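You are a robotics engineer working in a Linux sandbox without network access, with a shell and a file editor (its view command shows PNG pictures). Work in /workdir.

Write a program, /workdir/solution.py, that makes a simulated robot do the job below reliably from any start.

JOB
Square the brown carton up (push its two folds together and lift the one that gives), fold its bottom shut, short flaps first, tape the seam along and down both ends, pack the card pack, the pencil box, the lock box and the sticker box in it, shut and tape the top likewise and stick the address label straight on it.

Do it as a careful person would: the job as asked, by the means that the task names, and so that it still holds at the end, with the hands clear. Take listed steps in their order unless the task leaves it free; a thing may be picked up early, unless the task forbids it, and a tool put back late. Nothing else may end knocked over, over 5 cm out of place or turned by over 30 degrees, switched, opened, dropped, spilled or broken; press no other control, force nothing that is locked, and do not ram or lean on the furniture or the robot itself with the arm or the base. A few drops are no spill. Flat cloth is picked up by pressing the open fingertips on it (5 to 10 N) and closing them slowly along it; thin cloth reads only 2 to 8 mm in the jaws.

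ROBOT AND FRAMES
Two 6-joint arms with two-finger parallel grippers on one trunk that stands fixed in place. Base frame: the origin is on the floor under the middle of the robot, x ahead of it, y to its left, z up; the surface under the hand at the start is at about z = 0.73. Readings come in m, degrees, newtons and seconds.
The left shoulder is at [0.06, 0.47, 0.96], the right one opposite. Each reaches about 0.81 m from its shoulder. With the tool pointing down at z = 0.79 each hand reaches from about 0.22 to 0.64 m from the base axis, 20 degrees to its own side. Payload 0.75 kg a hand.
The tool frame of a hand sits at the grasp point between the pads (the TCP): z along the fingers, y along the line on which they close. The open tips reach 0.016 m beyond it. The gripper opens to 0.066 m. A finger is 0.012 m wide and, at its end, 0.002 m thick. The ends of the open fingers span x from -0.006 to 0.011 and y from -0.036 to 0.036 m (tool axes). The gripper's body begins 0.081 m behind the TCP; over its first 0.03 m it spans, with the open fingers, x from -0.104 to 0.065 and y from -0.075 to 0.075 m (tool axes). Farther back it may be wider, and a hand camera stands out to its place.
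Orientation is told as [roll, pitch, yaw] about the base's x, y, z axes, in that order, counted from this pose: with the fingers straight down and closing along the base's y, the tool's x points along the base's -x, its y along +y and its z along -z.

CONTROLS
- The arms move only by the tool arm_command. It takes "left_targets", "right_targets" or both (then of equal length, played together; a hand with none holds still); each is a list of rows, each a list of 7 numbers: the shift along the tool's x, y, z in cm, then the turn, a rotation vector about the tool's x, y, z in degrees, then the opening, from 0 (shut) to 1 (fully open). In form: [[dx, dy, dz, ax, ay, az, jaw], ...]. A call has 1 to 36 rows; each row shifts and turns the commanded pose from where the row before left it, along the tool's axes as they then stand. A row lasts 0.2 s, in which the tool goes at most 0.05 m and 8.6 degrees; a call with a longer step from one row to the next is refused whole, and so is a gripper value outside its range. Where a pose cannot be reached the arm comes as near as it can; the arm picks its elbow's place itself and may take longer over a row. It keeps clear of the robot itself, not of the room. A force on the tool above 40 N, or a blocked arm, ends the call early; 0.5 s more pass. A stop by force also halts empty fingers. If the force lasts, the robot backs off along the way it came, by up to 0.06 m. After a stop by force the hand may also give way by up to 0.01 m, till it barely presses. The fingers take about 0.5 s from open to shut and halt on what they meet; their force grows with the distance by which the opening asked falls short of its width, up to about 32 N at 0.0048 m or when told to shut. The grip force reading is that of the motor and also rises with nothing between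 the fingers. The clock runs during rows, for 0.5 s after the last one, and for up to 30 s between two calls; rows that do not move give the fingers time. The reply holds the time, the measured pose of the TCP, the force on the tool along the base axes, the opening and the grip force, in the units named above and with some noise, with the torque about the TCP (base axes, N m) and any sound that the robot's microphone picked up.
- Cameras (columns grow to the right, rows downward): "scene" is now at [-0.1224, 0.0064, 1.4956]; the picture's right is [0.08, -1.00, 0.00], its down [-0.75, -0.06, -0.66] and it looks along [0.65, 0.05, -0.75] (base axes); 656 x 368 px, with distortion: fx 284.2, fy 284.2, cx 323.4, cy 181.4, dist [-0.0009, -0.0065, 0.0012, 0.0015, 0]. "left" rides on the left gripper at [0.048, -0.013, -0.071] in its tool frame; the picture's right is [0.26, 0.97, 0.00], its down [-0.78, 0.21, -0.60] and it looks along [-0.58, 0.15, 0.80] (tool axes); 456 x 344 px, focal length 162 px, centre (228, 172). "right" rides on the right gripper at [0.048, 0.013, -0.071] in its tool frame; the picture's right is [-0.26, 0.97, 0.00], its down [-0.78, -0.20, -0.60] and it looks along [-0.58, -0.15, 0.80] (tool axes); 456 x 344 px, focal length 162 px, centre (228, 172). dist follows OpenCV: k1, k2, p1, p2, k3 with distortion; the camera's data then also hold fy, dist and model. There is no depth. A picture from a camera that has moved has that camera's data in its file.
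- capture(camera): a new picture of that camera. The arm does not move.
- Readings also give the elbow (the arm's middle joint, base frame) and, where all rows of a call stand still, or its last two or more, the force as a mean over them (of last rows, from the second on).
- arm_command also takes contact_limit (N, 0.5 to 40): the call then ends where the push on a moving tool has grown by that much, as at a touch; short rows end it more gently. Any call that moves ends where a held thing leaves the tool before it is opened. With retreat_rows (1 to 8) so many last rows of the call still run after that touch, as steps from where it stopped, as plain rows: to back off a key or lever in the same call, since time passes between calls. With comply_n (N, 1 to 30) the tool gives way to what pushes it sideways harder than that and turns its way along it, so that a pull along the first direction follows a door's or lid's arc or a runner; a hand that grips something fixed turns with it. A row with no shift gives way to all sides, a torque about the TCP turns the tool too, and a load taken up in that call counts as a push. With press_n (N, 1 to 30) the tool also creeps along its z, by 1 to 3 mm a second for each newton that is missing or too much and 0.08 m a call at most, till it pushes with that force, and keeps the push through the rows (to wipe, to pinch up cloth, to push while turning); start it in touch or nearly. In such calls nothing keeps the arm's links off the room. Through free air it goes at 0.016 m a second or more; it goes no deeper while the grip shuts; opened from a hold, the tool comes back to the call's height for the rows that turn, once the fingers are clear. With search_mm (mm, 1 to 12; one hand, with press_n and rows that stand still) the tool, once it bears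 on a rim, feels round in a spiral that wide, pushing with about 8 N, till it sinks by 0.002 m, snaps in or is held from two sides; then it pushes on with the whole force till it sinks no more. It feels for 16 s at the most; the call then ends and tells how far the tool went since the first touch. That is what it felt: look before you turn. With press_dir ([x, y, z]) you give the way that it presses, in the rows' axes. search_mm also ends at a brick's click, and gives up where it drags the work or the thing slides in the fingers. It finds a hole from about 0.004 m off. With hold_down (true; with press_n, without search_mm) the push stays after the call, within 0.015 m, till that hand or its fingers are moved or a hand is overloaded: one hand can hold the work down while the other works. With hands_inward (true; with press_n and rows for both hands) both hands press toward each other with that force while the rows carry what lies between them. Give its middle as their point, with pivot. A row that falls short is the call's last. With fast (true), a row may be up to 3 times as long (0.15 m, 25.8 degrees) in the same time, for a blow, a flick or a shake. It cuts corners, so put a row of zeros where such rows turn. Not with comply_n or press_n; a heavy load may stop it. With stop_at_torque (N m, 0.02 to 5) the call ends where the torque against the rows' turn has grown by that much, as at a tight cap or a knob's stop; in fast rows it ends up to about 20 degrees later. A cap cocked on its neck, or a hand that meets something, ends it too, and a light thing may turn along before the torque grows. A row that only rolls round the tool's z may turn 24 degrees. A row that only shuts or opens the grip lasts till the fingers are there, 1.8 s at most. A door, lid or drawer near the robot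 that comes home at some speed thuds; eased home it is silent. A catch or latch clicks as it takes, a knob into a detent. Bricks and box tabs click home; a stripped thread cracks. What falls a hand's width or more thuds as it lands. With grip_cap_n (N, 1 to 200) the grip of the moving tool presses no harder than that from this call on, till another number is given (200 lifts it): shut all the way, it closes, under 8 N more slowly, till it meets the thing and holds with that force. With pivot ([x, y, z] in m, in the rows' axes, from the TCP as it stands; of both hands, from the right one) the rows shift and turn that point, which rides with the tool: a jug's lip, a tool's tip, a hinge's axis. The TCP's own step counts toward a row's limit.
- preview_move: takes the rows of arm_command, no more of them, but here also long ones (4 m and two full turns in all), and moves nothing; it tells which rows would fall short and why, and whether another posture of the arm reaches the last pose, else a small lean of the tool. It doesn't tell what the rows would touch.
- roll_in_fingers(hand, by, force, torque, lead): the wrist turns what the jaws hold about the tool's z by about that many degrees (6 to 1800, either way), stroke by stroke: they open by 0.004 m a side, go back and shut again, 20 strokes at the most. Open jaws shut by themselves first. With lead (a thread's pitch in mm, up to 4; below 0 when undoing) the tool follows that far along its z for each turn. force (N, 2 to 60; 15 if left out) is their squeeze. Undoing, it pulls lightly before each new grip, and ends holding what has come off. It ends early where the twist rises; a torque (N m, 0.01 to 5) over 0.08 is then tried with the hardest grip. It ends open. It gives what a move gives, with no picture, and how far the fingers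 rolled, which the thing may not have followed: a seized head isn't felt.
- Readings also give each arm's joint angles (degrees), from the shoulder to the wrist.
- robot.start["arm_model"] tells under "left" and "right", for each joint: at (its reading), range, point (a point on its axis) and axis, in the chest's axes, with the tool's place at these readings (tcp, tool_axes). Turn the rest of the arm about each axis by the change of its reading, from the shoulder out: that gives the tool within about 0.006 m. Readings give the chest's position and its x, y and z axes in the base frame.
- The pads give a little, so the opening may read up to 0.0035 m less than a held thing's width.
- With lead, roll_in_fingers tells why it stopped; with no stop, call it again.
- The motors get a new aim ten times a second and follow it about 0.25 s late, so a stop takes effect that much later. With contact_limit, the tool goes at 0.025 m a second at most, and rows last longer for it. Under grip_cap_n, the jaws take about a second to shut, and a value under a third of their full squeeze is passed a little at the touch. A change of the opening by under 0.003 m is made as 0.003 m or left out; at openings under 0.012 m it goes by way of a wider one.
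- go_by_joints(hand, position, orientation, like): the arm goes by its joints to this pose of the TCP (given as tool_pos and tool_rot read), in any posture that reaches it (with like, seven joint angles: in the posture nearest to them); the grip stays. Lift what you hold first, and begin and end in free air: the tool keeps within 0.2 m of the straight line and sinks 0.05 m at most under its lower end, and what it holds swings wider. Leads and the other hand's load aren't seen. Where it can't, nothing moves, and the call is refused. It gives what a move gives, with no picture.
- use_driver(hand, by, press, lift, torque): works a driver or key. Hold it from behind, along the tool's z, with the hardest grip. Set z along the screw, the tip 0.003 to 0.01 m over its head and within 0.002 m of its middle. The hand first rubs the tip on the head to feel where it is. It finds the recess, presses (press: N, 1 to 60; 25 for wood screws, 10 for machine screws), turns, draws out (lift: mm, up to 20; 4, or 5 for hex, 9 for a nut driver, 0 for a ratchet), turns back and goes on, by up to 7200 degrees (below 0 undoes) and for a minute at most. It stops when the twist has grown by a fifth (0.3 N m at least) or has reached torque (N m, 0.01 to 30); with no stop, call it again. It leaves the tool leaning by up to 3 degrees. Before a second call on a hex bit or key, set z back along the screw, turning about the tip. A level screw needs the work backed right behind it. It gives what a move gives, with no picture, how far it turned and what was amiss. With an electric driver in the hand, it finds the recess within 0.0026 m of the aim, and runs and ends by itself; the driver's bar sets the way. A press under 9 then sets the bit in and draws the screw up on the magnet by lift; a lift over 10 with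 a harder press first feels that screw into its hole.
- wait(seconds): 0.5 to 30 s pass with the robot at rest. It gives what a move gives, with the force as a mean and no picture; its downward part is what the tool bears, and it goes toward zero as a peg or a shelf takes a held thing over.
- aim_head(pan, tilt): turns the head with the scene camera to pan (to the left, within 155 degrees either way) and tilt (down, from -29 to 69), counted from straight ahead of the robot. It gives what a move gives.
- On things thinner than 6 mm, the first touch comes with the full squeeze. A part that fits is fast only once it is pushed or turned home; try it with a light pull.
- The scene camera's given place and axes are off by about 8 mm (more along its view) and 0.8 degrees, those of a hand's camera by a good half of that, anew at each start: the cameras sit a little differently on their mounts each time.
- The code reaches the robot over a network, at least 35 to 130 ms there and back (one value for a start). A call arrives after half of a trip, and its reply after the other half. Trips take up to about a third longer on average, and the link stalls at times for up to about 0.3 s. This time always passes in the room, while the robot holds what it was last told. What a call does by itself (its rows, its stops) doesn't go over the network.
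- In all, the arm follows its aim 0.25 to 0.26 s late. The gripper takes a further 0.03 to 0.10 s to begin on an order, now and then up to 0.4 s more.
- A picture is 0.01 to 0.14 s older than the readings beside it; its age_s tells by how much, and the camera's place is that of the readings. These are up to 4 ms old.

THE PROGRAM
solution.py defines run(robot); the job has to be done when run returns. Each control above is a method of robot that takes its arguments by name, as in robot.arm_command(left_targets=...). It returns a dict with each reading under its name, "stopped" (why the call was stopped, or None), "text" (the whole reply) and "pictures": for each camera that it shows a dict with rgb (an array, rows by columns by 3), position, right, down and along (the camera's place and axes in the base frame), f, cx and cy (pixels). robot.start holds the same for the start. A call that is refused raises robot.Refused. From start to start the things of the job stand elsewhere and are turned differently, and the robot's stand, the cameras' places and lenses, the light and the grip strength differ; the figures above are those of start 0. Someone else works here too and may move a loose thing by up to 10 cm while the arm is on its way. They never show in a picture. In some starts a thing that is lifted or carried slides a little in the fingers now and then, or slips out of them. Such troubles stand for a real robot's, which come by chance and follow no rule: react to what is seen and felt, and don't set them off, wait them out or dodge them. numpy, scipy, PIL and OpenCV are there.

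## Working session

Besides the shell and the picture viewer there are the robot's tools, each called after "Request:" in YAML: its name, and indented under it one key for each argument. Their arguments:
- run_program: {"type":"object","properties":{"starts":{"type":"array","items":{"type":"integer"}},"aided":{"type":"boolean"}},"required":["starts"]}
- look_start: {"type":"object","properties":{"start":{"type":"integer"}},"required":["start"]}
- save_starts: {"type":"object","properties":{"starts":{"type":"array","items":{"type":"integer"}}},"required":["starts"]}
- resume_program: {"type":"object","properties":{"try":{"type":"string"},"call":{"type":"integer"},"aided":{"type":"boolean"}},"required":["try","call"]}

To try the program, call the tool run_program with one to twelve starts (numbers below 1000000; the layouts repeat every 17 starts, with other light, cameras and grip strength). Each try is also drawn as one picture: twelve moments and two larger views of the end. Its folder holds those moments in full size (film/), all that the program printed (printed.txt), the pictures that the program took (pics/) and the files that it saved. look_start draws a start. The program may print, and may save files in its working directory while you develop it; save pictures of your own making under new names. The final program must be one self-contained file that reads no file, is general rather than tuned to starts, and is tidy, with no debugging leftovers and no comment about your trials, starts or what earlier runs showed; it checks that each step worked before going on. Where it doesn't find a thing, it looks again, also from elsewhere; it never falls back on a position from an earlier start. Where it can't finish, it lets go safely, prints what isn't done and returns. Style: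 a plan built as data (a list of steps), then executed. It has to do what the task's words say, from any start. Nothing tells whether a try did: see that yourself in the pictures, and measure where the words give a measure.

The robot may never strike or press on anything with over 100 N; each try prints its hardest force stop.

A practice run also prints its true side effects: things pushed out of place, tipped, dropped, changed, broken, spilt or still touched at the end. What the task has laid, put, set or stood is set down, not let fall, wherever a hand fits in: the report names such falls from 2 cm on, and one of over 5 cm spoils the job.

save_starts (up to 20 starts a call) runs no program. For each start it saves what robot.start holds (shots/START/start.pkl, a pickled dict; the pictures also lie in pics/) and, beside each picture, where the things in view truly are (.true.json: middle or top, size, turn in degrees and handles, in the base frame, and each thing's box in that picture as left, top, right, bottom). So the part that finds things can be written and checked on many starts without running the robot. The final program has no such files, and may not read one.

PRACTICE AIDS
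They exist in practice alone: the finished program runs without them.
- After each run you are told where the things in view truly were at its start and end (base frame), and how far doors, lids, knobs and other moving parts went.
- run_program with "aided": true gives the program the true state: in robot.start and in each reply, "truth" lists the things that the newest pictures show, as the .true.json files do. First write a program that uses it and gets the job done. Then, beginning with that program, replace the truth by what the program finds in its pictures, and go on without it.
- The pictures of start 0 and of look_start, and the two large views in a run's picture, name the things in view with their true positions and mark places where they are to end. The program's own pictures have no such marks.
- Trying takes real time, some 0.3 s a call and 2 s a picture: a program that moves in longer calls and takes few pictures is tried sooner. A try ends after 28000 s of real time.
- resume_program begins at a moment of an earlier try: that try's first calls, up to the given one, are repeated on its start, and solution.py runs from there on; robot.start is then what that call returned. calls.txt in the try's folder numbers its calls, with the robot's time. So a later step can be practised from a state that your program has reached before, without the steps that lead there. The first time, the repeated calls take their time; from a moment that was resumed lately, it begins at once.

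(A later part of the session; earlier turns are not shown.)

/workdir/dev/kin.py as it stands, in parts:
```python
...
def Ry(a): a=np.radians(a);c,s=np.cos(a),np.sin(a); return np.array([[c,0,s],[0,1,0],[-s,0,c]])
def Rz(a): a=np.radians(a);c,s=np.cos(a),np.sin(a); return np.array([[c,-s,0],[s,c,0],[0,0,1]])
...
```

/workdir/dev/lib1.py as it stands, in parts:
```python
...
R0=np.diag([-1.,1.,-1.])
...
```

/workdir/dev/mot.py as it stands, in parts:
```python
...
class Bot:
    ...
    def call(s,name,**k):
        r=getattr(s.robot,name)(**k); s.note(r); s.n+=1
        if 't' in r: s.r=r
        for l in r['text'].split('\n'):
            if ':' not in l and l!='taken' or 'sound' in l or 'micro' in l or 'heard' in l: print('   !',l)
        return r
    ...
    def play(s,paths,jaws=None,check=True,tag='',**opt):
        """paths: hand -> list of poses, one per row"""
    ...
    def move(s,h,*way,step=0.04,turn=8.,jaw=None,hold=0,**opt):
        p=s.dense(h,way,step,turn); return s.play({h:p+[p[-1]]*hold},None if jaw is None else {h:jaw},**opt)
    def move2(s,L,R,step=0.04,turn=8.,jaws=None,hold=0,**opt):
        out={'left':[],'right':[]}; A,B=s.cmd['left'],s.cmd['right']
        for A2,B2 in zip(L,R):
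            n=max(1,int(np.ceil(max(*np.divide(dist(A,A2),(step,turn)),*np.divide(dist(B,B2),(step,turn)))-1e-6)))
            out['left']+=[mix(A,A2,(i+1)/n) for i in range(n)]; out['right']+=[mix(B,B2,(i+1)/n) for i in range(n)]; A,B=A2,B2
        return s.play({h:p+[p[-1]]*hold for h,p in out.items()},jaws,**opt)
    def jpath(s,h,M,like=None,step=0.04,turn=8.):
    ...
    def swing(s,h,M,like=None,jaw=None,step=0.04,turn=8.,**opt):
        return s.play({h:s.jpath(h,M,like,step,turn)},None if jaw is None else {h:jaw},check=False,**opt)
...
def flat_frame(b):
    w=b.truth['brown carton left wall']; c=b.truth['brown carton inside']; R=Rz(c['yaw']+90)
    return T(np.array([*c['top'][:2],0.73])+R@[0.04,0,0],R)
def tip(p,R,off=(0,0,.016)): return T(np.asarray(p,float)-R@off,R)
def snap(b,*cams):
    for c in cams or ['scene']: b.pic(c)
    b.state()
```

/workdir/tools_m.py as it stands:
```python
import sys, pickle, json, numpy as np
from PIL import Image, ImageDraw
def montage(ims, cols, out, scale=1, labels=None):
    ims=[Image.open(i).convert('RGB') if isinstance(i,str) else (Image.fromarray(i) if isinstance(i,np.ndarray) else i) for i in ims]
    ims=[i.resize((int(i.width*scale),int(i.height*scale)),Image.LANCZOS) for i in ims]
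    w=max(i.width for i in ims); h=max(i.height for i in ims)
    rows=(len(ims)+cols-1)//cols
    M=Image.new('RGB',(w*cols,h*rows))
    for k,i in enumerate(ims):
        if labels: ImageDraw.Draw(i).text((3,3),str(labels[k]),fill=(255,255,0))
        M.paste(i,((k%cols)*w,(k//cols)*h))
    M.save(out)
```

View /workdir/v/a.png

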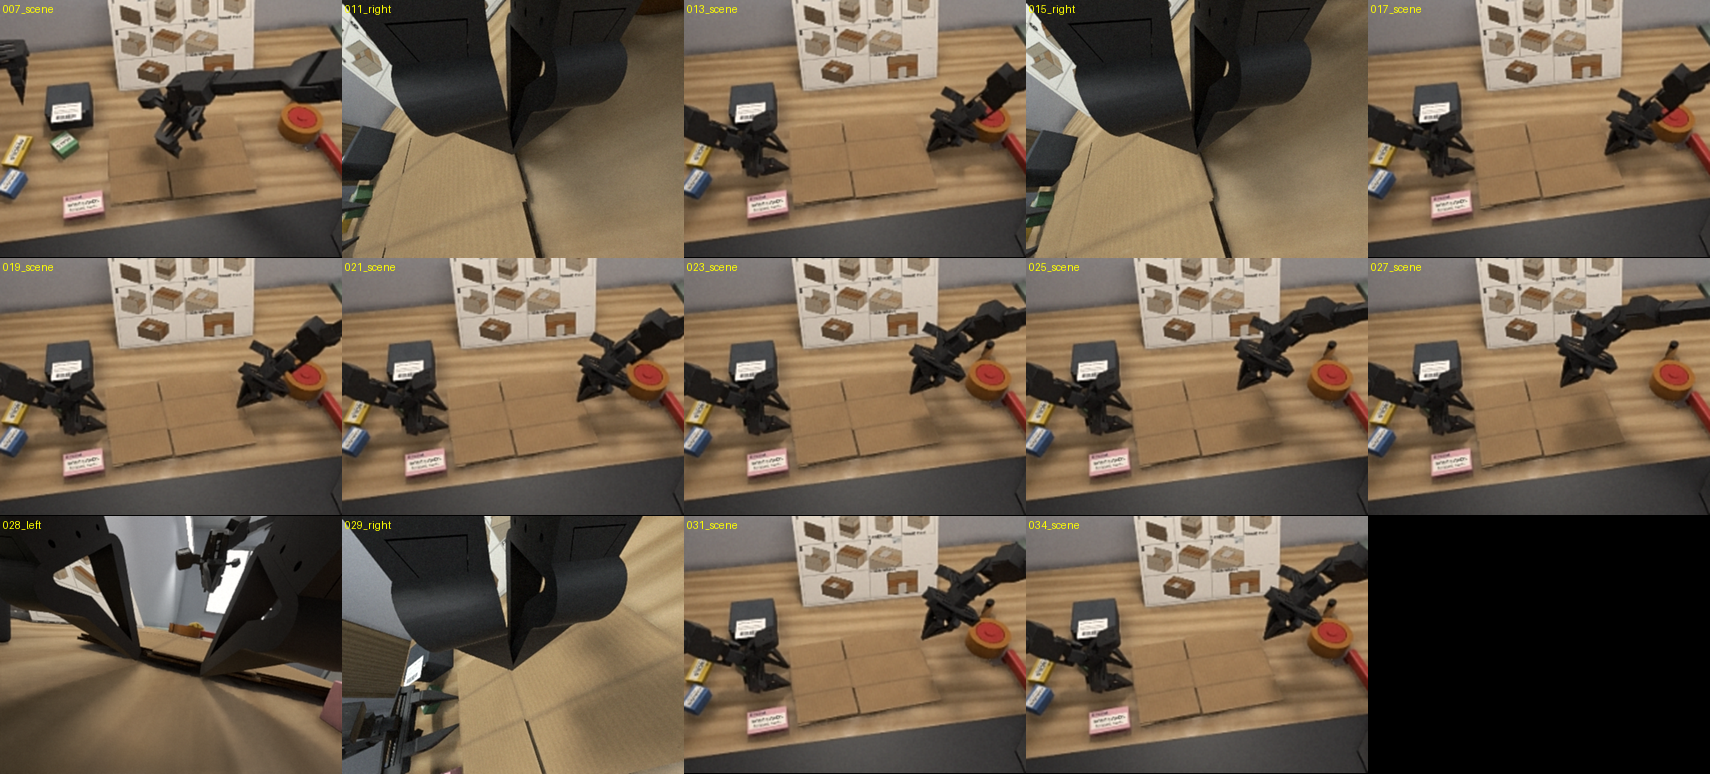

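```bash
cd /workdir && ls && cat dev/lib1.py dev/kin.py dev/mot.py
```

```text
__pycache__
dev
last.sh
mk.sh
pics
runs
shots
show.py
solution.py
start0
tools_m.py
v
import numpy as np, cv2, json, pickle, time
from scipy.spatial.transform import Rotation as Rot
R0=np.diag([-1.,1.,-1.])
def rpy(r,p,y): return Rot.from_euler('xyz',[r,p,y],degrees=True).as_matrix()@R0
def torpy(R): return Rot.from_matrix(R@R0).as_euler('xyz',degrees=True)
def pose(r,h): return np.array(r[h+'_tool_pos']), rpy(*r[h+'_tool_rot'])
def seg(p0,Ra,p1,Rb,jaw,step=0.04,ang=8.0,n=None):
    rv=Rot.from_matrix(Ra.T@Rb).as_rotvec()
    n=n or max(1,int(np.ceil(max(np.linalg.norm(p1-p0)/step,np.degrees(np.linalg.norm(rv))/ang))))
    rows=[];R=Ra
    for i in range(n):
        d=R.T@(p1-p0)/n
        rows.append([*(d*100),*(np.degrees(rv)/n),jaw]); R=R@Rot.from_rotvec(rv/n).as_matrix()
    return [[float(x) for x in r] for r in rows]
class Log:
    def __init__(s,robot):
        s.robot=robot; s.items=[('start',{},s.strip(robot.start))]; s.Refused=robot.Refused; s.start=robot.start; s.t0=time.time()
    def strip(s,r):
        r=dict(r); r['pictures']={c:{k:v for k,v in p.items() if k!='rgb'} for c,p in r.get('pictures',{}).items()}
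        return r
    def __getattr__(s,n):
        def f(**k):
            r=getattr(s.robot,n)(**k); s.items.append((n,k,s.strip(r))); return r
        return f
    def save(s):
        pickle.dump(s.items,open('log.pkl','wb'))
SIDE={'left':-1.0,'right':1.0}
UPPER,FORE,HAND,BEND=0.3059,0.3,0.1997,11.31
LIM=np.array([[-175,175],[-104,70],[2,178],[-175,175],[-105,126],[-175,175]],float)
def Rx(a): a=np.radians(a);c,s=np.cos(a),np.sin(a); return np.array([[1,0,0],[0,c,-s],[0,s,c]])
def Ry(a): a=np.radians(a);c,s=np.cos(a),np.sin(a); return np.array([[c,0,s],[0,1,0],[-s,0,c]])
def Rz(a): a=np.radians(a);c,s=np.cos(a),np.sin(a); return np.array([[c,-s,0],[s,c,0],[0,0,1]])
def shoulder(h): return np.array([0.06,-0.47*SIDE[h],0.96])
def joints(r,h): return np.delete(np.array(r[h+'_joint angles'],float),2)
def chain(h,q):
    s=SIDE[h]; W=Rz(s*q[0]); p0=shoulder(h)
    el=p0+UPPER*(W@Ry(q[1]+BEND))[:,2]; F=W@Ry(q[1]+q[2]); wr=el+FORE*F[:,2]
    G=F@Rz(s*q[3])@Ry(q[4]); R=G@Rz(s*q[5])
    axes=np.array([[0,0,s],W[:,1],W[:,1],s*F[:,2],G[:,1],s*R[:,2]])
    return wr+HAND*R[:,2],R,np.array([p0,p0,el,wr,wr,wr]),axes
def fk(h,q): return chain(h,q)[:2]
def jac(h,q):
    p,R,pts,ax=chain(h,q)
    return np.vstack([np.cross(ax,p-pts).T,ax.T])
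def wrap(a): return (np.asarray(a)+180.)%360.-180.
def ik(h,p,R,near=None):
    """returns joints (or None) and margin to limits in degrees"""
    s=SIDE[h]; w=p-HAND*R[:,2]-shoulder(h); d=np.linalg.norm(w)
    c=(d*d-UPPER**2-FORE**2)/(2*UPPER*FORE)
    if c>1: return None,-(d-UPPER-FORE)*500-5
    e=np.degrees(np.arccos(c)); q1=np.degrees(np.arctan2(w[1],w[0]))
    a=np.degrees(np.arctan2(np.hypot(w[0],w[1]),w[2])-np.arctan2(FORE*np.sin(np.radians(e)),UPPER+FORE*c))
    q2,q3=a-BEND,e+BEND
    M=(Rz(q1)@Ry(q2+q3)).T@R
    q5=np.degrees(np.arccos(np.clip(M[2,2],-1,1))); q4=np.degrees(np.arctan2(M[1,2],M[0,2])); q6=np.degrees(np.arctan2(M[2,1],-M[2,0]))
    sols=[np.array([s*q1,q2,q3,s*q4,q5,s*q6]),np.array([s*q1,q2,q3,s*wrap(q4+180),-q5,s*wrap(q6+180)])]
    if near is None: q=min(sols,key=lambda q:abs(q[3]))
    else:
        for q in sols: q[[3,5]]=near[[3,5]]+wrap(q[[3,5]]-near[[3,5]])
        q=min(sols,key=lambda q:np.abs(q-near).sum())
    return q,min((q-LIM[:,0]).min(),(LIM[:,1]-q).min(),e-10)
np.set_printoptions(precision=3,suppress=True,linewidth=190)
X,Y,Z=np.eye(3)
def unit(v): v=np.asarray(v,float); return v/np.linalg.norm(v)
def rotv(R): return Rot.from_matrix(R).as_rotvec(degrees=True)
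def rotm(v): return Rot.from_rotvec(v,degrees=True).as_matrix()
def T(p=(0,0,0),R=np.eye(3)):
    M=np.eye(4); M[:3,:3]=R; M[:3,3]=p; return M
def inv(M): return T(-M[:3,:3].T@M[:3,3],M[:3,:3].T)
def app(M,p): return np.asarray(p,float)@M[:3,:3].T+M[:3,3]
def aim(z,y):
    z=unit(z); x=unit(np.cross(y,z)); return np.array([x,np.cross(z,x),z]).T
def mix(A,B,f): return T(A[:3,3]+(B[:3,3]-A[:3,3])*f,A[:3,:3]@rotm(rotv(A[:3,:3].T@B[:3,:3])*f))
def dist(A,B): return np.linalg.norm(A[:3,3]-B[:3,3]),np.linalg.norm(rotv(A[:3,:3].T@B[:3,:3]))
def sh(M,d): return T(M[:3,3]+np.asarray(d,float),M[:3,:3])
class Unreachable(Exception): pass
class Bot:
    def __init__(s,robot):
        s.robot=robot; s.r=robot.start; s.truth={}; s.note(robot.start)
        s.cmd={h:s.at(h) for h in SIDE}; s.jaw={h:min(1,s.r[h+'_finger_gap']/0.0659) for h in SIDE}; s.verbose=True; s.n=0
    def note(s,r):
        if 'truth' in r:
            s.fresh={t['name']:t for t in r['truth']}; s.truth.update(s.fresh)
    def call(s,name,**k):
        r=getattr(s.robot,name)(**k); s.note(r); s.n+=1
        if 't' in r: s.r=r
        for l in r['text'].split('\n'):
            if ':' not in l and l!='taken' or 'sound' in l or 'micro' in l or 'heard' in l: print('   !',l)
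        return r
    def at(s,h): return T(*pose(s.r,h))
    def q(s,h): return joints(s.r,h)
    def force(s,h): return np.array(s.r[h+'_ft_force'])
    def gap(s,h): return s.r[h+'_finger_gap']
    def pic(s,c): return s.call('capture',camera=c)['pictures'][c]
    def play(s,paths,jaws=None,check=True,tag='',**opt):
        """paths: hand -> list of poses, one per row"""
        n=max(len(p) for p in paths.values()); jaws=jaws or {}
        paths={h:list(p)+[p[-1]]*(n-len(p)) for h,p in paths.items()}
        if check:
            for h,p in paths.items():
                q=s.q(h)
                for i,M in enumerate(p):
                    q2,m=ik(h,M[:3,3],M[:3,:3],q)
                    if m<0: raise Unreachable(f'{h} {tag} row {i}/{n} {M[:3,3]} {q2} {m:.1f}')
                    q=q2
        for a in range(0,n,36):
            args={};before=dict(s.cmd)
            for h,p in paths.items():
                rows=[];M=s.cmd[h]; J=jaws.get(h,s.jaw[h]); J=[J]*n if np.isscalar(J) else list(J)+[J[-1]]*(n-len(J))
                for N,j in zip(p[a:a+36],J[a:a+36]):
                    D=inv(M)@N; rows.append([float(v) for v in (*D[:3,3]*100,*rotv(D[:3,:3]),j)]); M=N
                args[h+'_targets']=rows; s.cmd[h]=M; s.jaw[h]=rows[-1][6]
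            r=s.call('arm_command',**args,**opt)
            if r['stopped']:
                print('   STOP',r['stopped'])
                for h,p in paths.items():
                    c=[before[h]]+p[a:a+36]; c=[mix(A,B,f) for A,B in zip(c,c[1:]) for f in np.linspace(0,1,11)]
                    s.cmd[h]=min(c,key=lambda M:np.dot(dist(M,s.at(h)),(1,0.002)))
                break
        if s.verbose:
            for h in paths:
                f=lambda v:','.join(f'{x:.0f}' for x in v)
                print(f"#{s.n} {s.r['t']:.0f}s {tag} {h[0]} at {f(s.at(h)[:3,3]*1000)} err {f((s.at(h)-s.cmd[h])[:3,3]*1000)} F {f(s.force(h))} gap {s.gap(h)*1000:.1f} q {f(s.q(h))}")
        return not r['stopped']
    def dense(s,h,way,step=0.04,turn=8.):
        out=[];M=s.cmd[h]
        for N in way:
            d,a=dist(M,N); n=max(1,int(np.ceil(max(d/step,a/turn)-1e-6))); out+=[mix(M,N,(i+1)/n) for i in range(n)]; M=N
        return out
    def move(s,h,*way,step=0.04,turn=8.,jaw=None,hold=0,**opt):
        p=s.dense(h,way,step,turn); return s.play({h:p+[p[-1]]*hold},None if jaw is None else {h:jaw},**opt)
    def move2(s,L,R,step=0.04,turn=8.,jaws=None,hold=0,**opt):
        out={'left':[],'right':[]}; A,B=s.cmd['left'],s.cmd['right']
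        for A2,B2 in zip(L,R):
            n=max(1,int(np.ceil(max(*np.divide(dist(A,A2),(step,turn)),*np.divide(dist(B,B2),(step,turn)))-1e-6)))
            out['left']+=[mix(A,A2,(i+1)/n) for i in range(n)]; out['right']+=[mix(B,B2,(i+1)/n) for i in range(n)]; A,B=A2,B2
        return s.play({h:p+[p[-1]]*hold for h,p in out.items()},jaws,**opt)
    def jpath(s,h,M,like=None,step=0.04,turn=8.):
        q0=ik(h,s.cmd[h][:3,3],s.cmd[h][:3,:3],s.q(h))[0]; q1,m=ik(h,M[:3,3],M[:3,:3],like)
        if m<0: raise Unreachable(f'{h} {M[:3,3]} {q1} {m:.1f}')
        if q0 is None: q0=s.q(h)
        n=1
        while True:
            P=[T(*fk(h,q0+(q1-q0)*i/n)) for i in range(n+1)]
            if all(d<=step and a<=turn for d,a in(dist(A,B) for A,B in zip([s.cmd[h]]+P[1:],P[1:]))) and np.abs(q1-q0).max()/n<=10: return P[1:]
            n+=1
    def swing(s,h,M,like=None,jaw=None,step=0.04,turn=8.,**opt):
        return s.play({h:s.jpath(h,M,like,step,turn)},None if jaw is None else {h:jaw},check=False,**opt)
    def grip(s,h,j,rows=3,**opt): return s.play({h:[s.cmd[h]]*rows},{h:j},check=False,**opt)
    def state(s,tag=''):
        o=[]
        for n,t in s.fresh.items():
            if 'now' in t: o.append(''.join(w[0] for w in n.split()[2:]).upper()+f"={t['now']:.0f}")
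            elif n in('brown carton','brown carton inside') or ('tape' in n and (n!='red tape gun' or t.get('tilt'))): o.append(f"{n.split()[-1]}{t.get('centre',t.get('top'))} y{t.get('yaw')} t{t.get('tilt','')}")
        print('   TRUE',tag,' '.join(sorted(o)))
def look_from(h,eye,target,up=Z):
    """tool pose that puts the hand camera at eye, looking at target a little below the fingertips"""
    s=SIDE[h]; a=unit(np.subtract(target,eye)); r=unit(np.cross(up,a)); C=np.array([r,np.cross(a,r),a]).T
    Ct=np.array([unit([-.26*s,.97,0]),unit([-.78,-.2*s,-.6]),unit([-.58,-.15*s,.8])]).T; u,_,v=np.linalg.svd(Ct); Ct=u@v
    R=C@Rx(-14)@Ct.T
    return T(np.array(eye)-R@[.048,.013*s,-.071],R)
def run(robot):
    robot=Log(robot); b=Bot(robot)
    try: body(b)
    except Exception:
        import traceback; traceback.print_exc(file=__import__('sys').stdout)
    finally: robot.save(); print('real',round(time.time()-robot.t0),' '*1800)
def true_gun(b,guess):
    from scipy.optimize import least_squares
    g=b.fresh['red tape gun']; d=np.subtract(g['handles'][0],g['centre'])
    def res(v):
        R=rotm(v)@guess
        return np.r_[(R@[-.0937,-.017,0]-d)*1000,wrap(np.degrees(np.arctan2(R[1,0],R[0,0]))-g['yaw'])*np.hypot(R[0,0],R[1,0])*2,(np.degrees(np.arccos(R[2,2]))-g['tilt'])*2,v*.01]
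    r=least_squares(res,np.zeros(3)); return T(g['centre'],rotm(r.x)@guess)
def flat_frame(b):
    w=b.truth['brown carton left wall']; c=b.truth['brown carton inside']; R=Rz(c['yaw']+90)
    return T(np.array([*c['top'][:2],0.73])+R@[0.04,0,0],R)
def tip(p,R,off=(0,0,.016)): return T(np.asarray(p,float)-R@off,R)
def snap(b,*cams):
    for c in cams or ['scene']: b.pic(c)
    b.state()
```

```bash
cd /workdir && cat dev/e3.py mk.sh last.sh show.py dev/fake.py; ls -d */ ; ls runs 2>/dev/null | head
```

```text
def body(b):
    C=flat_frame(b); print(C[:3,3])
    b.call('aim_head',pan=-8,tilt=52)
    D=lambda y,z: C@tip([0,y,z],Rz(45)@R0)
    b.swing('right',D(-.09,.05),tag='over'); b.move('right',D(-.09,.003),step=.008,tag='press'); b.move('right',D(-.045,.003),step=.008,tag='drag')
    b.move('right',D(-.045,.06),tag='up'); snap(b); C=flat_frame(b)
    RL=Rz(-90)@Ry(-45)@R0; RR=Rx(35)@R0
    L=lambda y,z: C@tip([0,y,z],RL); R=lambda y,z: C@tip([0,y,z],RR)
    b.play({'left':b.jpath('left',L(.125,.06)),'right':b.jpath('right',R(-.27,.06))},{'left':.8,'right':0},tag='over')
    b.move2([L(.12,.005)],[R(-.272,-.002)],step=.008,tag='down'); snap(b,'right')
    b.move2([L(.106,.005)],[R(-.255,-.002)],step=.004,tag='in'); snap(b)
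    b.move2([L(.102,.005)],[R(-.245,-.002)],step=.004,tag='in'); snap(b,'right')
    for th in(6,15,30,50,70,90):
        a=np.radians(th); b.move('right',R(-.105-.135*np.cos(a),.135*np.sin(a)),step=.008,tag=f'arc{th}'); snap(b)
    snap(b,'left','right')
    b.move('right',R(-.22,.14),step=.008,tag='off'); snap(b)
    b.call('wait',seconds=5); snap(b)
#!/bin/bash
cd /workdir; cat dev/lib1.py dev/kin.py dev/mot.py "$@" > solution.py; python3 -m py_compile solution.py
#!/bin/bash
d=$(ls -d /workdir/runs/* | sort -t/ -k4 -n | tail -1); cat $d/printed.txt | sed 's/ M \[[^]]*\]//; s/ tNone//; s/  */ /g; s/\[ /[/g; s/ \]/]/g' | cut -c1-${1:-200}
"""python3 show.py RUN(-1=last) 'regex' cols scale [crop x0,y0,x1,y1 for scene] -> v/a.png"""
import sys,glob,re
from tools_m import *
runs=sorted(glob.glob('/workdir/runs/*'),key=lambda s:int(s.split('/')[-1].split('_')[0]))
a=sys.argv[1]; d=runs[int(a)] if a.startswith('-') else [r for r in runs if r.split('/')[-1].startswith(a.zfill(3)+'_')][0]
f=[x for x in sorted(glob.glob(d+'/pics/*.png'),key=lambda s:int(s.split('/')[-1].split('_')[0])) if re.search(sys.argv[2],x.split('/')[-1])]
import os
if os.environ.get('S'): f=eval('f['+os.environ['S']+']')
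crop=eval(sys.argv[5]) if len(sys.argv)>5 else None
ims=[]
for x in f:
    im=Image.open(x)
    if 'scene' not in x: im=im.rotate(180)
    if crop and ('scene' in x or not any('scene' in y for y in f)): im=im.crop(crop)
    if 'scene' in x and crop and any('scene' not in y for y in f): im=im.resize((456,int(456*im.height/im.width)),Image.LANCZOS)
    ims.append(im)
montage(ims,int(sys.argv[3]),'/workdir/v/'+os.environ.get('O','a')+'.png',float(sys.argv[4]),[x.split('/')[-1][:-4] for x in f]); print(d,len(f))
"""dry run of solution.py on a kinematic stand-in: python3 dev/fake.py START"""
import sys,pickle,json,copy,os
ns={}; exec(open('/workdir/solution.py').read(),ns); globals().update({k:v for k,v in ns.items() if not k.startswith('__')})
class Fake:
    class Refused(Exception): pass
    def __init__(s,n):
        s.start=pickle.load(open(f'/workdir/shots/{n}/start.pkl','rb')); tr={}
        for c in('scene','left','right'):
            for t in json.load(open(f'/workdir/shots/{n}/pics/000_{c}.true.json'))['things']: tr[t['name']]=t
        s.start['truth']=list(tr.values()); s.r=copy.copy(s.start); s.r['text']='a: 0'; s.M={h:T(*pose(s.r,h)) for h in SIDE}
    def arm_command(s,**k):
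        s.r=dict(s.r)
        for h in SIDE:
            for row in k.get(h+'_targets',[]):
                assert np.linalg.norm(row[:3])<=5*(3 if k.get('fast') else 1) and np.linalg.norm(row[3:6])<=8.6*(3 if k.get('fast') else 1),row
                s.M[h]=s.M[h]@T(np.array(row[:3])/100,rotm(row[3:6])); q,m=ik(h,s.M[h][:3,3],s.M[h][:3,:3],joints(s.r,h))
                if m<0: print('FAKE unreachable',h,q,m)
                if q is not None: s.r[h+'_joint angles']=list(np.insert(q,2,0))
                s.r[h+'_finger_gap']=round(row[6]*0.0659,4)
            s.r[h+'_tool_pos']=list(s.M[h][:3,3]); s.r[h+'_tool_rot']=list(torpy(s.M[h][:3,:3]))
        s.r['t']=round(s.r['t']+.5+.2*len(k.get('left_targets',k.get('right_targets'))),1); return s.r
    def __getattr__(s,n): return lambda **k: s.r
os.makedirs('/tmp/fake',exist_ok=True); os.chdir('/tmp/fake'); run(Fake(int(sys.argv[1])))
__pycache__/
dev/
pics/
runs/
shots/
start0/
v/
002_start7
003_start7
004_start7
005_start7
006_start12
007_start12
```

View /workdir/start0/pics/000_scene.png

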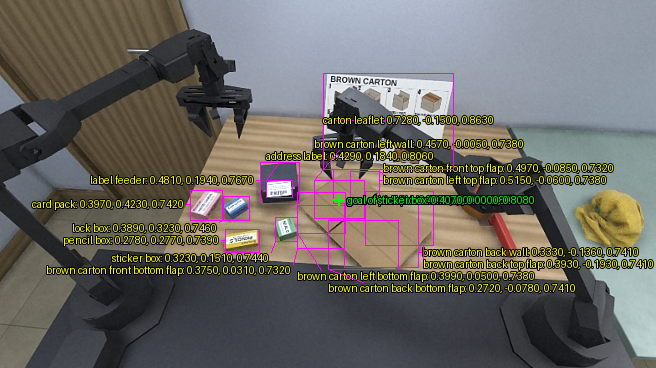

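```bash
cd /workdir && ./last.sh; cat runs/007_start12/calls.txt | head -50; python3 -c "
import json
for t in json.load(open('shots/12/pics/000_scene.true.json'))['things']: print(t)
"; ls runs/007_start12 runs/007_start12/film
```

```text
[0.387 -0.075 0.73]
#2 3s over r at 387,-162,802 err 0,3,6 F 1,1,2 gap 65.9 q 43,32,95,0,52,-2
#3 5s press r at 388,-161,760 err 1,4,11 F -5,-6,15 gap 65.9 q 43,37,96,0,46,-2
#4 7s drag r at 397,-126,761 err 10,-6,12 F -3,-9,13 gap 65.1 q 46,41,87,0,51,1
#5 8s up r at 384,-124,796 err -3,-4,-10 F 0,-1,-3 gap 65.9 q 47,37,86,0,58,1
 TRUE BBF=0 BTF=0 BW=178 FBF=0 FTF=0 LBF=0 LTF=0 LW=2 inside[0.356, -0.04, 0.808] y-91.0 t
#7 13s over l at 401,92,807 err 2,-4,6 F 2,-1,2 gap 52.9 q 34,35,104,74,38,-118
#7 13s over r at 391,-315,801 err -1,5,-2 F 4,0,-2 gap 0.0 q 6,22,125,57,44,-38
#8 15s down l at 400,93,749 err 1,2,2 F -4,3,3 gap 52.9 q 35,43,103,83,36,-128
#8 15s down r at 391,-313,750 err -0,8,9 F -10,0,20 gap 0.0 q 7,32,124,66,40,-51
 TRUE BBF=0 BTF=0 BW=178 FBF=0 FTF=0 LBF=0 LTF=0 LW=2 RBF=-0 RW=2 inside[0.355, -0.042, 0.811] y-90.0 t
#10 17s in l at 400,78,748 err 2,2,2 F -4,3,2 gap 52.9 q 36,44,101,83,36,-126
#10 17s in r at 394,-307,749 err 2,-2,8 F -7,-9,17 gap 0.0 q 8,32,124,68,39,-51
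 TRUE BBF=0 BTF=0 BW=178 FBF=0 FTF=0 LBF=0 LTF=0 LW=2 RBF=0 RW=2 inside[0.356, -0.038, 0.812] y-90.0 t
#12 18s in l at 401,78,748 err 3,6,1 F -7,9,5 gap 53.3 q 36,44,101,82,35,-126
#12 18s in r at 395,-306,749 err 3,-12,8 F -10,-16,22 gap 0.0 q 8,32,124,68,39,-50
 TRUE BBF=0 BTF=0 BW=178 FBF=0 FTF=0 LBF=0 LTF=0 LW=2 RBF=0 RW=2 inside[0.357, -0.037, 0.812] y-90.0 t
#14 20s arc6 r at 385,-287,752 err -6,2,-5 F -1,0,-2 gap 0.0 q 12,31,124,66,39,-46
 TRUE BBF=0 BTF=0 BW=178 FBF=0 FTF=0 LBF=0 LTF=0 LW=2 RBF=0 RW=2 inside[0.353, -0.042, 0.812] y-87.0 t
#16 21s arc15 r at 388,-284,773 err -3,1,-5 F -0,-1,-5 gap 0.0 q 12,28,124,63,40,-41
 TRUE BBF=0 BTF=0 BW=178 FBF=0 FTF=0 LBF=0 LTF=0 LW=2 RBF=0 RW=2 inside[0.352, -0.042, 0.812] y-87.0 t
#18 23s arc30 r at 387,-273,804 err -5,-1,-7 F -2,0,-4 gap 0.0 q 14,22,123,58,42,-32
 TRUE BBF=0 BTF=0 BW=178 FBF=0 FTF=0 LBF=0 LTF=0 LW=2 RBF=0 RW=2 inside[0.352, -0.043, 0.812] y-87.0 t
#20 25s arc50 r at 389,-244,839 err -3,-2,-8 F -1,-1,-5 gap 0.0 q 18,18,120,54,43,-21
 TRUE BBF=0 BTF=0 BW=178 FBF=0 FTF=0 LBF=0 LTF=0 LW=2 RBF=0 RW=2 inside[0.351, -0.043, 0.812] y-87.0 t
#22 27s arc70 r at 390,-204,862 err -3,-3,-8 F -0,-1,-5 gap 0.0 q 24,17,116,50,43,-11
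 TRUE BBF=0 BTF=0 BW=178 FBF=0 FTF=0 LBF=0 LTF=0 LW=2 RBF=0 RW=2 inside[0.351, -0.044, 0.812] y-87.0 t
#24 29s arc90 r at 392,-158,879 err -2,-3,1 F -5,-3,1 gap 0.0 q 31,18,110,48,42,-2
 TRUE BBF=0 BTF=0 BW=178 FBF=0 FTF=0 LBF=0 LTF=0 LW=2 RBF=0 RW=2 inside[0.351, -0.044, 0.812] y-87.0 t
 TRUE BBF=0 BTF=0 BW=178 FBF=0 FTF=0 LBF=0 LTF=0 LW=2 carton[0.39, -0.039, 0.735] y-87.0 t2 inside[0.351, -0.044, 0.812] y-87.0 t
#28 33s off r at 392,-267,880 err -0,3,-3 F 4,2,-3 gap 0.0 q 15,12,120,48,50,-17
 TRUE BBF=0 BTF=0 BW=178 FBF=0 FTF=0 LBF=0 LTF=0 LW=2 carton[0.39, -0.039, 0.735] y-86.0 t2 inside[0.351, -0.044, 0.812] y-86.0 t
 TRUE BBF=0 BTF=0 BW=178 FBF=0 FTF=0 LBF=0 LTF=0 LW=2 carton[0.39, -0.04, 0.735] y-86.0 t2 inside[0.351, -0.045, 0.812] y-86.0 t
real 40 
1 1.1 s aim_head
2 3.3 s arm_command
3 5.2 s arm_command
4 7.0 s arm_command
5 8.1 s arm_command
6 8.2 s capture
7 13.0 s arm_command
8 15.2 s arm_command
9 15.4 s capture
10 17.0 s arm_command
11 17.1 s capture
12 18.4 s arm_command
13 18.5 s capture
14 19.7 s arm_command
15 19.8 s capture
16 21.1 s arm_command
17 21.2 s capture
18 22.9 s arm_command
19 23.0 s capture
20 24.8 s arm_command
21 24.9 s capture
22 26.8 s arm_command
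23 26.9 s capture
24 28.8 s arm_command
25 28.9 s capture
26 29.0 s capture
27 29.2 s capture
28 32.8 s arm_command
29 33.0 s capture
30 38.6 s wait
31 38.8 s capture
{'name': 'card pack', 'centre': [0.282, 0.125, 0.742], 'size': [0.092, 0.056, 0.024], 'yaw': -87.0, 'tilt': 0, 'foot_top_z': [0.73, 0.754], 'box': [256, 222, 287, 245]}
{'name': 'brown carton inside', 'top': [0.347, -0.075, 0.808], 'size': [0.198, 0.138], 'yaw': -90.0}
{'name': 'pencil box', 'centre': [0.469, 0.301, 0.739], 'size': [0.096, 0.046, 0.018], 'yaw': 163.0, 'tilt': 0, 'foot_top_z': [0.73, 0.748], 'box': [211, 177, 236, 203]}
{'name': 'lock box', 'centre': [0.365, 0.3, 0.746], 'size': [0.062, 0.042, 0.032], 'yaw': 152.0, 'tilt': 0, 'foot_top_z': [0.73, 0.762], 'box': [206, 203, 231, 226]}
{'name': 'sticker box', 'centre': [0.468, 0.176, 0.744], 'size': [0.054, 0.054, 0.028], 'yaw': 128.0, 'tilt': 0, 'foot_top_z': [0.73, 0.758], 'box': [247, 176, 270, 197]}
{'name': 'address label', 'centre': [0.53, 0.16, 0.806], 'size': [0.076, 0.06, 0.0], 'yaw': -90.0, 'tilt': 0, 'foot_top_z': [0.805, 0.806], 'box': [250, 155, 273, 169]}
{'name': 'brown carton left bottom flap', 'centre': [0.307, -0.045, 0.738], 'handles': [[0.277, -0.069, 0.739]], 'moves': 'turns', 'axis': [0.0, -1.0, 0.03], 'pivot': [0.345, -0.045, 0.738], 'now': 0.0, 'shut_open': [90.0, 0.0], 'box': [302, 210, 349, 236]}
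{'name': 'brown carton front bottom flap', 'centre': [0.303, -0.075, 0.732], 'handles': [[0.273, -0.041, 0.732]], 'moves': 'turns', 'axis': [0.0, 1.0, 0.0], 'pivot': [0.341, -0.075, 0.732], 'now': 0.0, 'shut_open': [90.0, 0.0], 'box': [303, 213, 367, 237]}
{'name': 'brown carton left wall', 'centre': [0.387, -0.045, 0.738], 'moves': 'turns', 'axis': [-1.0, 0.0, 0.0], 'pivot': [0.387, -0.12, 0.739], 'now': 2.0, 'shut_open': [90.0, 0.0], 'box': [301, 190, 346, 215]}
{'name': 'brown carton back bottom flap', 'centre': [0.303, -0.225, 0.741], 'handles': [[0.274, -0.259, 0.741]], 'moves': 'turns', 'axis': [0.0, -1.0, 0.0], 'pivot': [0.341, -0.225, 0.741], 'now': 0.0, 'shut_open': [90.0, 0.0], 'box': [348, 206, 415, 232]}
{'name': 'brown carton back wall', 'centre': [0.387, -0.225, 0.741], 'moves': 'turns', 'axis': [-1.0, 0.0, 0.0], 'pivot': [0.387, -0.33, 0.739], 'now': 178.0, 'shut_open': [90.0, 0.0], 'box': [343, 184, 410, 212]}
{'name': 'brown carton left top flap', 'centre': [0.467, -0.045, 0.738], 'handles': [[0.497, -0.045, 0.738]], 'moves': 'turns', 'axis': [0.0, 1.0, -0.03], 'pivot': [0.429, -0.045, 0.738], 'now': 0.0, 'shut_open': [90.0, 0.0], 'box': [301, 173, 342, 194]}
{'name': 'brown carton front top flap', 'centre': [0.471, -0.075, 0.732], 'handles': [[0.501, -0.075, 0.732]], 'moves': 'turns', 'axis': [0.0, -1.0, 0.0], 'pivot': [0.433, -0.075, 0.732], 'now': 0.0, 'shut_open': [90.0, 0.0], 'box': [301, 174, 344, 190]}
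{'name': 'label feeder', 'centre': [0.583, 0.16, 0.767], 'size': [0.12, 0.118, 0.075], 'yaw': -90.0, 'tilt': 0, 'foot_top_z': [0.73, 0.805], 'box': [244, 139, 281, 176]}
{'name': 'brown carton back top flap', 'centre': [0.471, -0.225, 0.741], 'handles': [[0.501, -0.225, 0.741]], 'moves': 'turns', 'axis': [0.0, 1.0, 0.0], 'pivot': [0.433, -0.225, 0.741], 'now': 0.0, 'shut_open': [90.0, 0.0], 'box': [341, 168, 401, 189]}
runs/007_start12:
calls.txt
film
film.png
log.pkl
pics
printed.txt
solution.py

runs/007_start12/film:
00_0s.png
01_5s.png
02_15s.png
03_17s.png
04_20s.png
05_21s.png
06_25s.png
07_27s.png
08_29s.png
09_33s.png
10_39s.png
11_39s.png
```

```bash
cd /workdir && cat > dev/e4.py <<'EOF'
def body(b):
    C=flat_frame(b); print(C[:3,3])
    b.call('aim_head',pan=-8,tilt=52)
    D=lambda y,z: C@tip([0,y,z],Rz(45)@R0)
    b.swing('right',D(-.09,.05),tag='over'); b.move('right',D(-.09,.003),step=.008,tag='press'); b.move('right',D(-.025,.003),step=.008,tag='drag')
    b.move('right',D(-.025,.06),tag='up'); snap(b); C=flat_frame(b); print(C[:3,3])
    RL=Rz(-90)@Ry(-25)@R0; RR=Rz(90)@Ry(-25)@R0
    L=lambda y,z: C@tip([0,y,z],RL); R=lambda y,z: C@tip([0,y,z],RR)
    b.play({'left':b.jpath('left',L(.135,.06)),'right':b.jpath('right',R(-.295,.06))},{'left':.8,'right':.8},tag='over')
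    b.move2([L(.13,-.004)],[R(-.29,-.004)],step=.008,tag='down'); snap(b,'right','scene')
    b.move2([L(.106,-.004)],[R(-.255,-.004)],step=.004,tag='in'); snap(b)
    b.move2([L(.100,-.004)],[R(-.245,-.004)],step=.004,tag='in'); snap(b)
    b.move2([L(.095,-.004)],[R(-.235,-.004)],step=.004,tag='in'); snap(b,'right','left','scene')
    for th in(5,10,15,30,50,70,90):
        a=np.radians(th); b.move('right',R(-.105-.13*np.cos(a),.135*np.sin(a)),step=.008,tag=f'arc{th}'); snap(b)
    snap(b,'left','right')
    b.move('right',R(-.22,.14),step=.008,tag='off'); snap(b)
    b.call('wait',seconds=5); snap(b)
EOF
./mk.sh dev/e4.py && python3 dev/fake.py 12 | grep -v TRUE | cut -c1-150
```

```text
[ 0.387 -0.075  0.73 ]
#2 2s over r at 387,-165,796 err -0,0,0 F 0,0,-1 gap 65.9 q 43,32,96,0,52,-2
#3 4s press r at 387,-165,749 err 0,0,0 F 0,0,-1 gap 65.9 q 43,38,96,0,46,-2
#4 6s drag r at 387,-100,749 err 0,0,0 F 0,0,-1 gap 65.9 q 49,45,82,0,53,4
#5 7s up r at 387,-100,806 err 0,0,0 F 0,0,-1 gap 65.9 q 49,39,81,0,60,4
[ 0.387 -0.075  0.73 ]
#7 10s over l at 387,67,805 err -0,0,0 F 0,-1,1 gap 52.7 q 44,35,93,30,38,-67
#7 10s over r at 387,-377,805 err -0,0,0 F 0,0,-1 gap 52.7 q 2,18,126,39,43,-119
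#8 13s down l at 387,62,741 err -0,0,0 F 0,-1,1 gap 52.7 q 45,44,92,35,31,-74
#8 13s down r at 387,-372,741 err -0,0,0 F 0,0,-1 gap 52.7 q 2,29,125,49,34,-130
#11 15s in l at 387,38,741 err -0,0,0 F 0,-1,1 gap 52.7 q 47,46,87,32,33,-69
#11 15s in r at 387,-337,741 err -0,0,0 F 0,0,-1 gap 52.7 q 8,30,125,51,33,-127
#13 16s in l at 387,32,741 err -0,0,0 F 0,-1,1 gap 52.7 q 47,47,85,32,33,-67
#13 16s in r at 387,-327,741 err -0,0,0 F 0,0,-1 gap 52.7 q 10,30,124,52,32,-126
#15 17s in l at 387,27,741 err -0,0,0 F 0,-1,1 gap 52.7 q 48,47,84,31,33,-66
#15 17s in r at 387,-317,741 err -0,0,0 F 0,0,-1 gap 52.7 q 12,30,124,52,32,-124
#19 18s arc5 r at 387,-316,756 err -0,0,0 F 0,0,-1 gap 52.7 q 12,27,124,49,33,-121
#21 19s arc10 r at 387,-315,768 err -0,0,0 F 0,0,-1 gap 52.7 q 12,25,124,47,34,-118
#23 20s arc15 r at 387,-312,779 err -0,0,0 F 0,0,-1 gap 52.7 q 13,23,124,45,36,-115
#25 22s arc30 r at 387,-299,812 err -0,0,0 F 0,0,-1 gap 52.7 q 15,18,123,40,39,-107
#27 23s arc50 r at 387,-270,848 err -0,0,0 F 0,0,-1 gap 52.7 q 19,14,120,36,43,-96
#29 25s arc70 r at 387,-231,871 err -0,0,0 F 0,0,-1 gap 52.7 q 25,13,115,33,45,-87
#31 27s arc90 r at 387,-187,880 err -0,0,0 F 0,0,-1 gap 52.7 q 31,15,110,30,45,-79
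#35 30s off r at 387,-302,885 err -0,0,0 F 0,0,-1 gap 52.7 q 14,8,120,32,50,-96
real 0                                                                                                                                                
```

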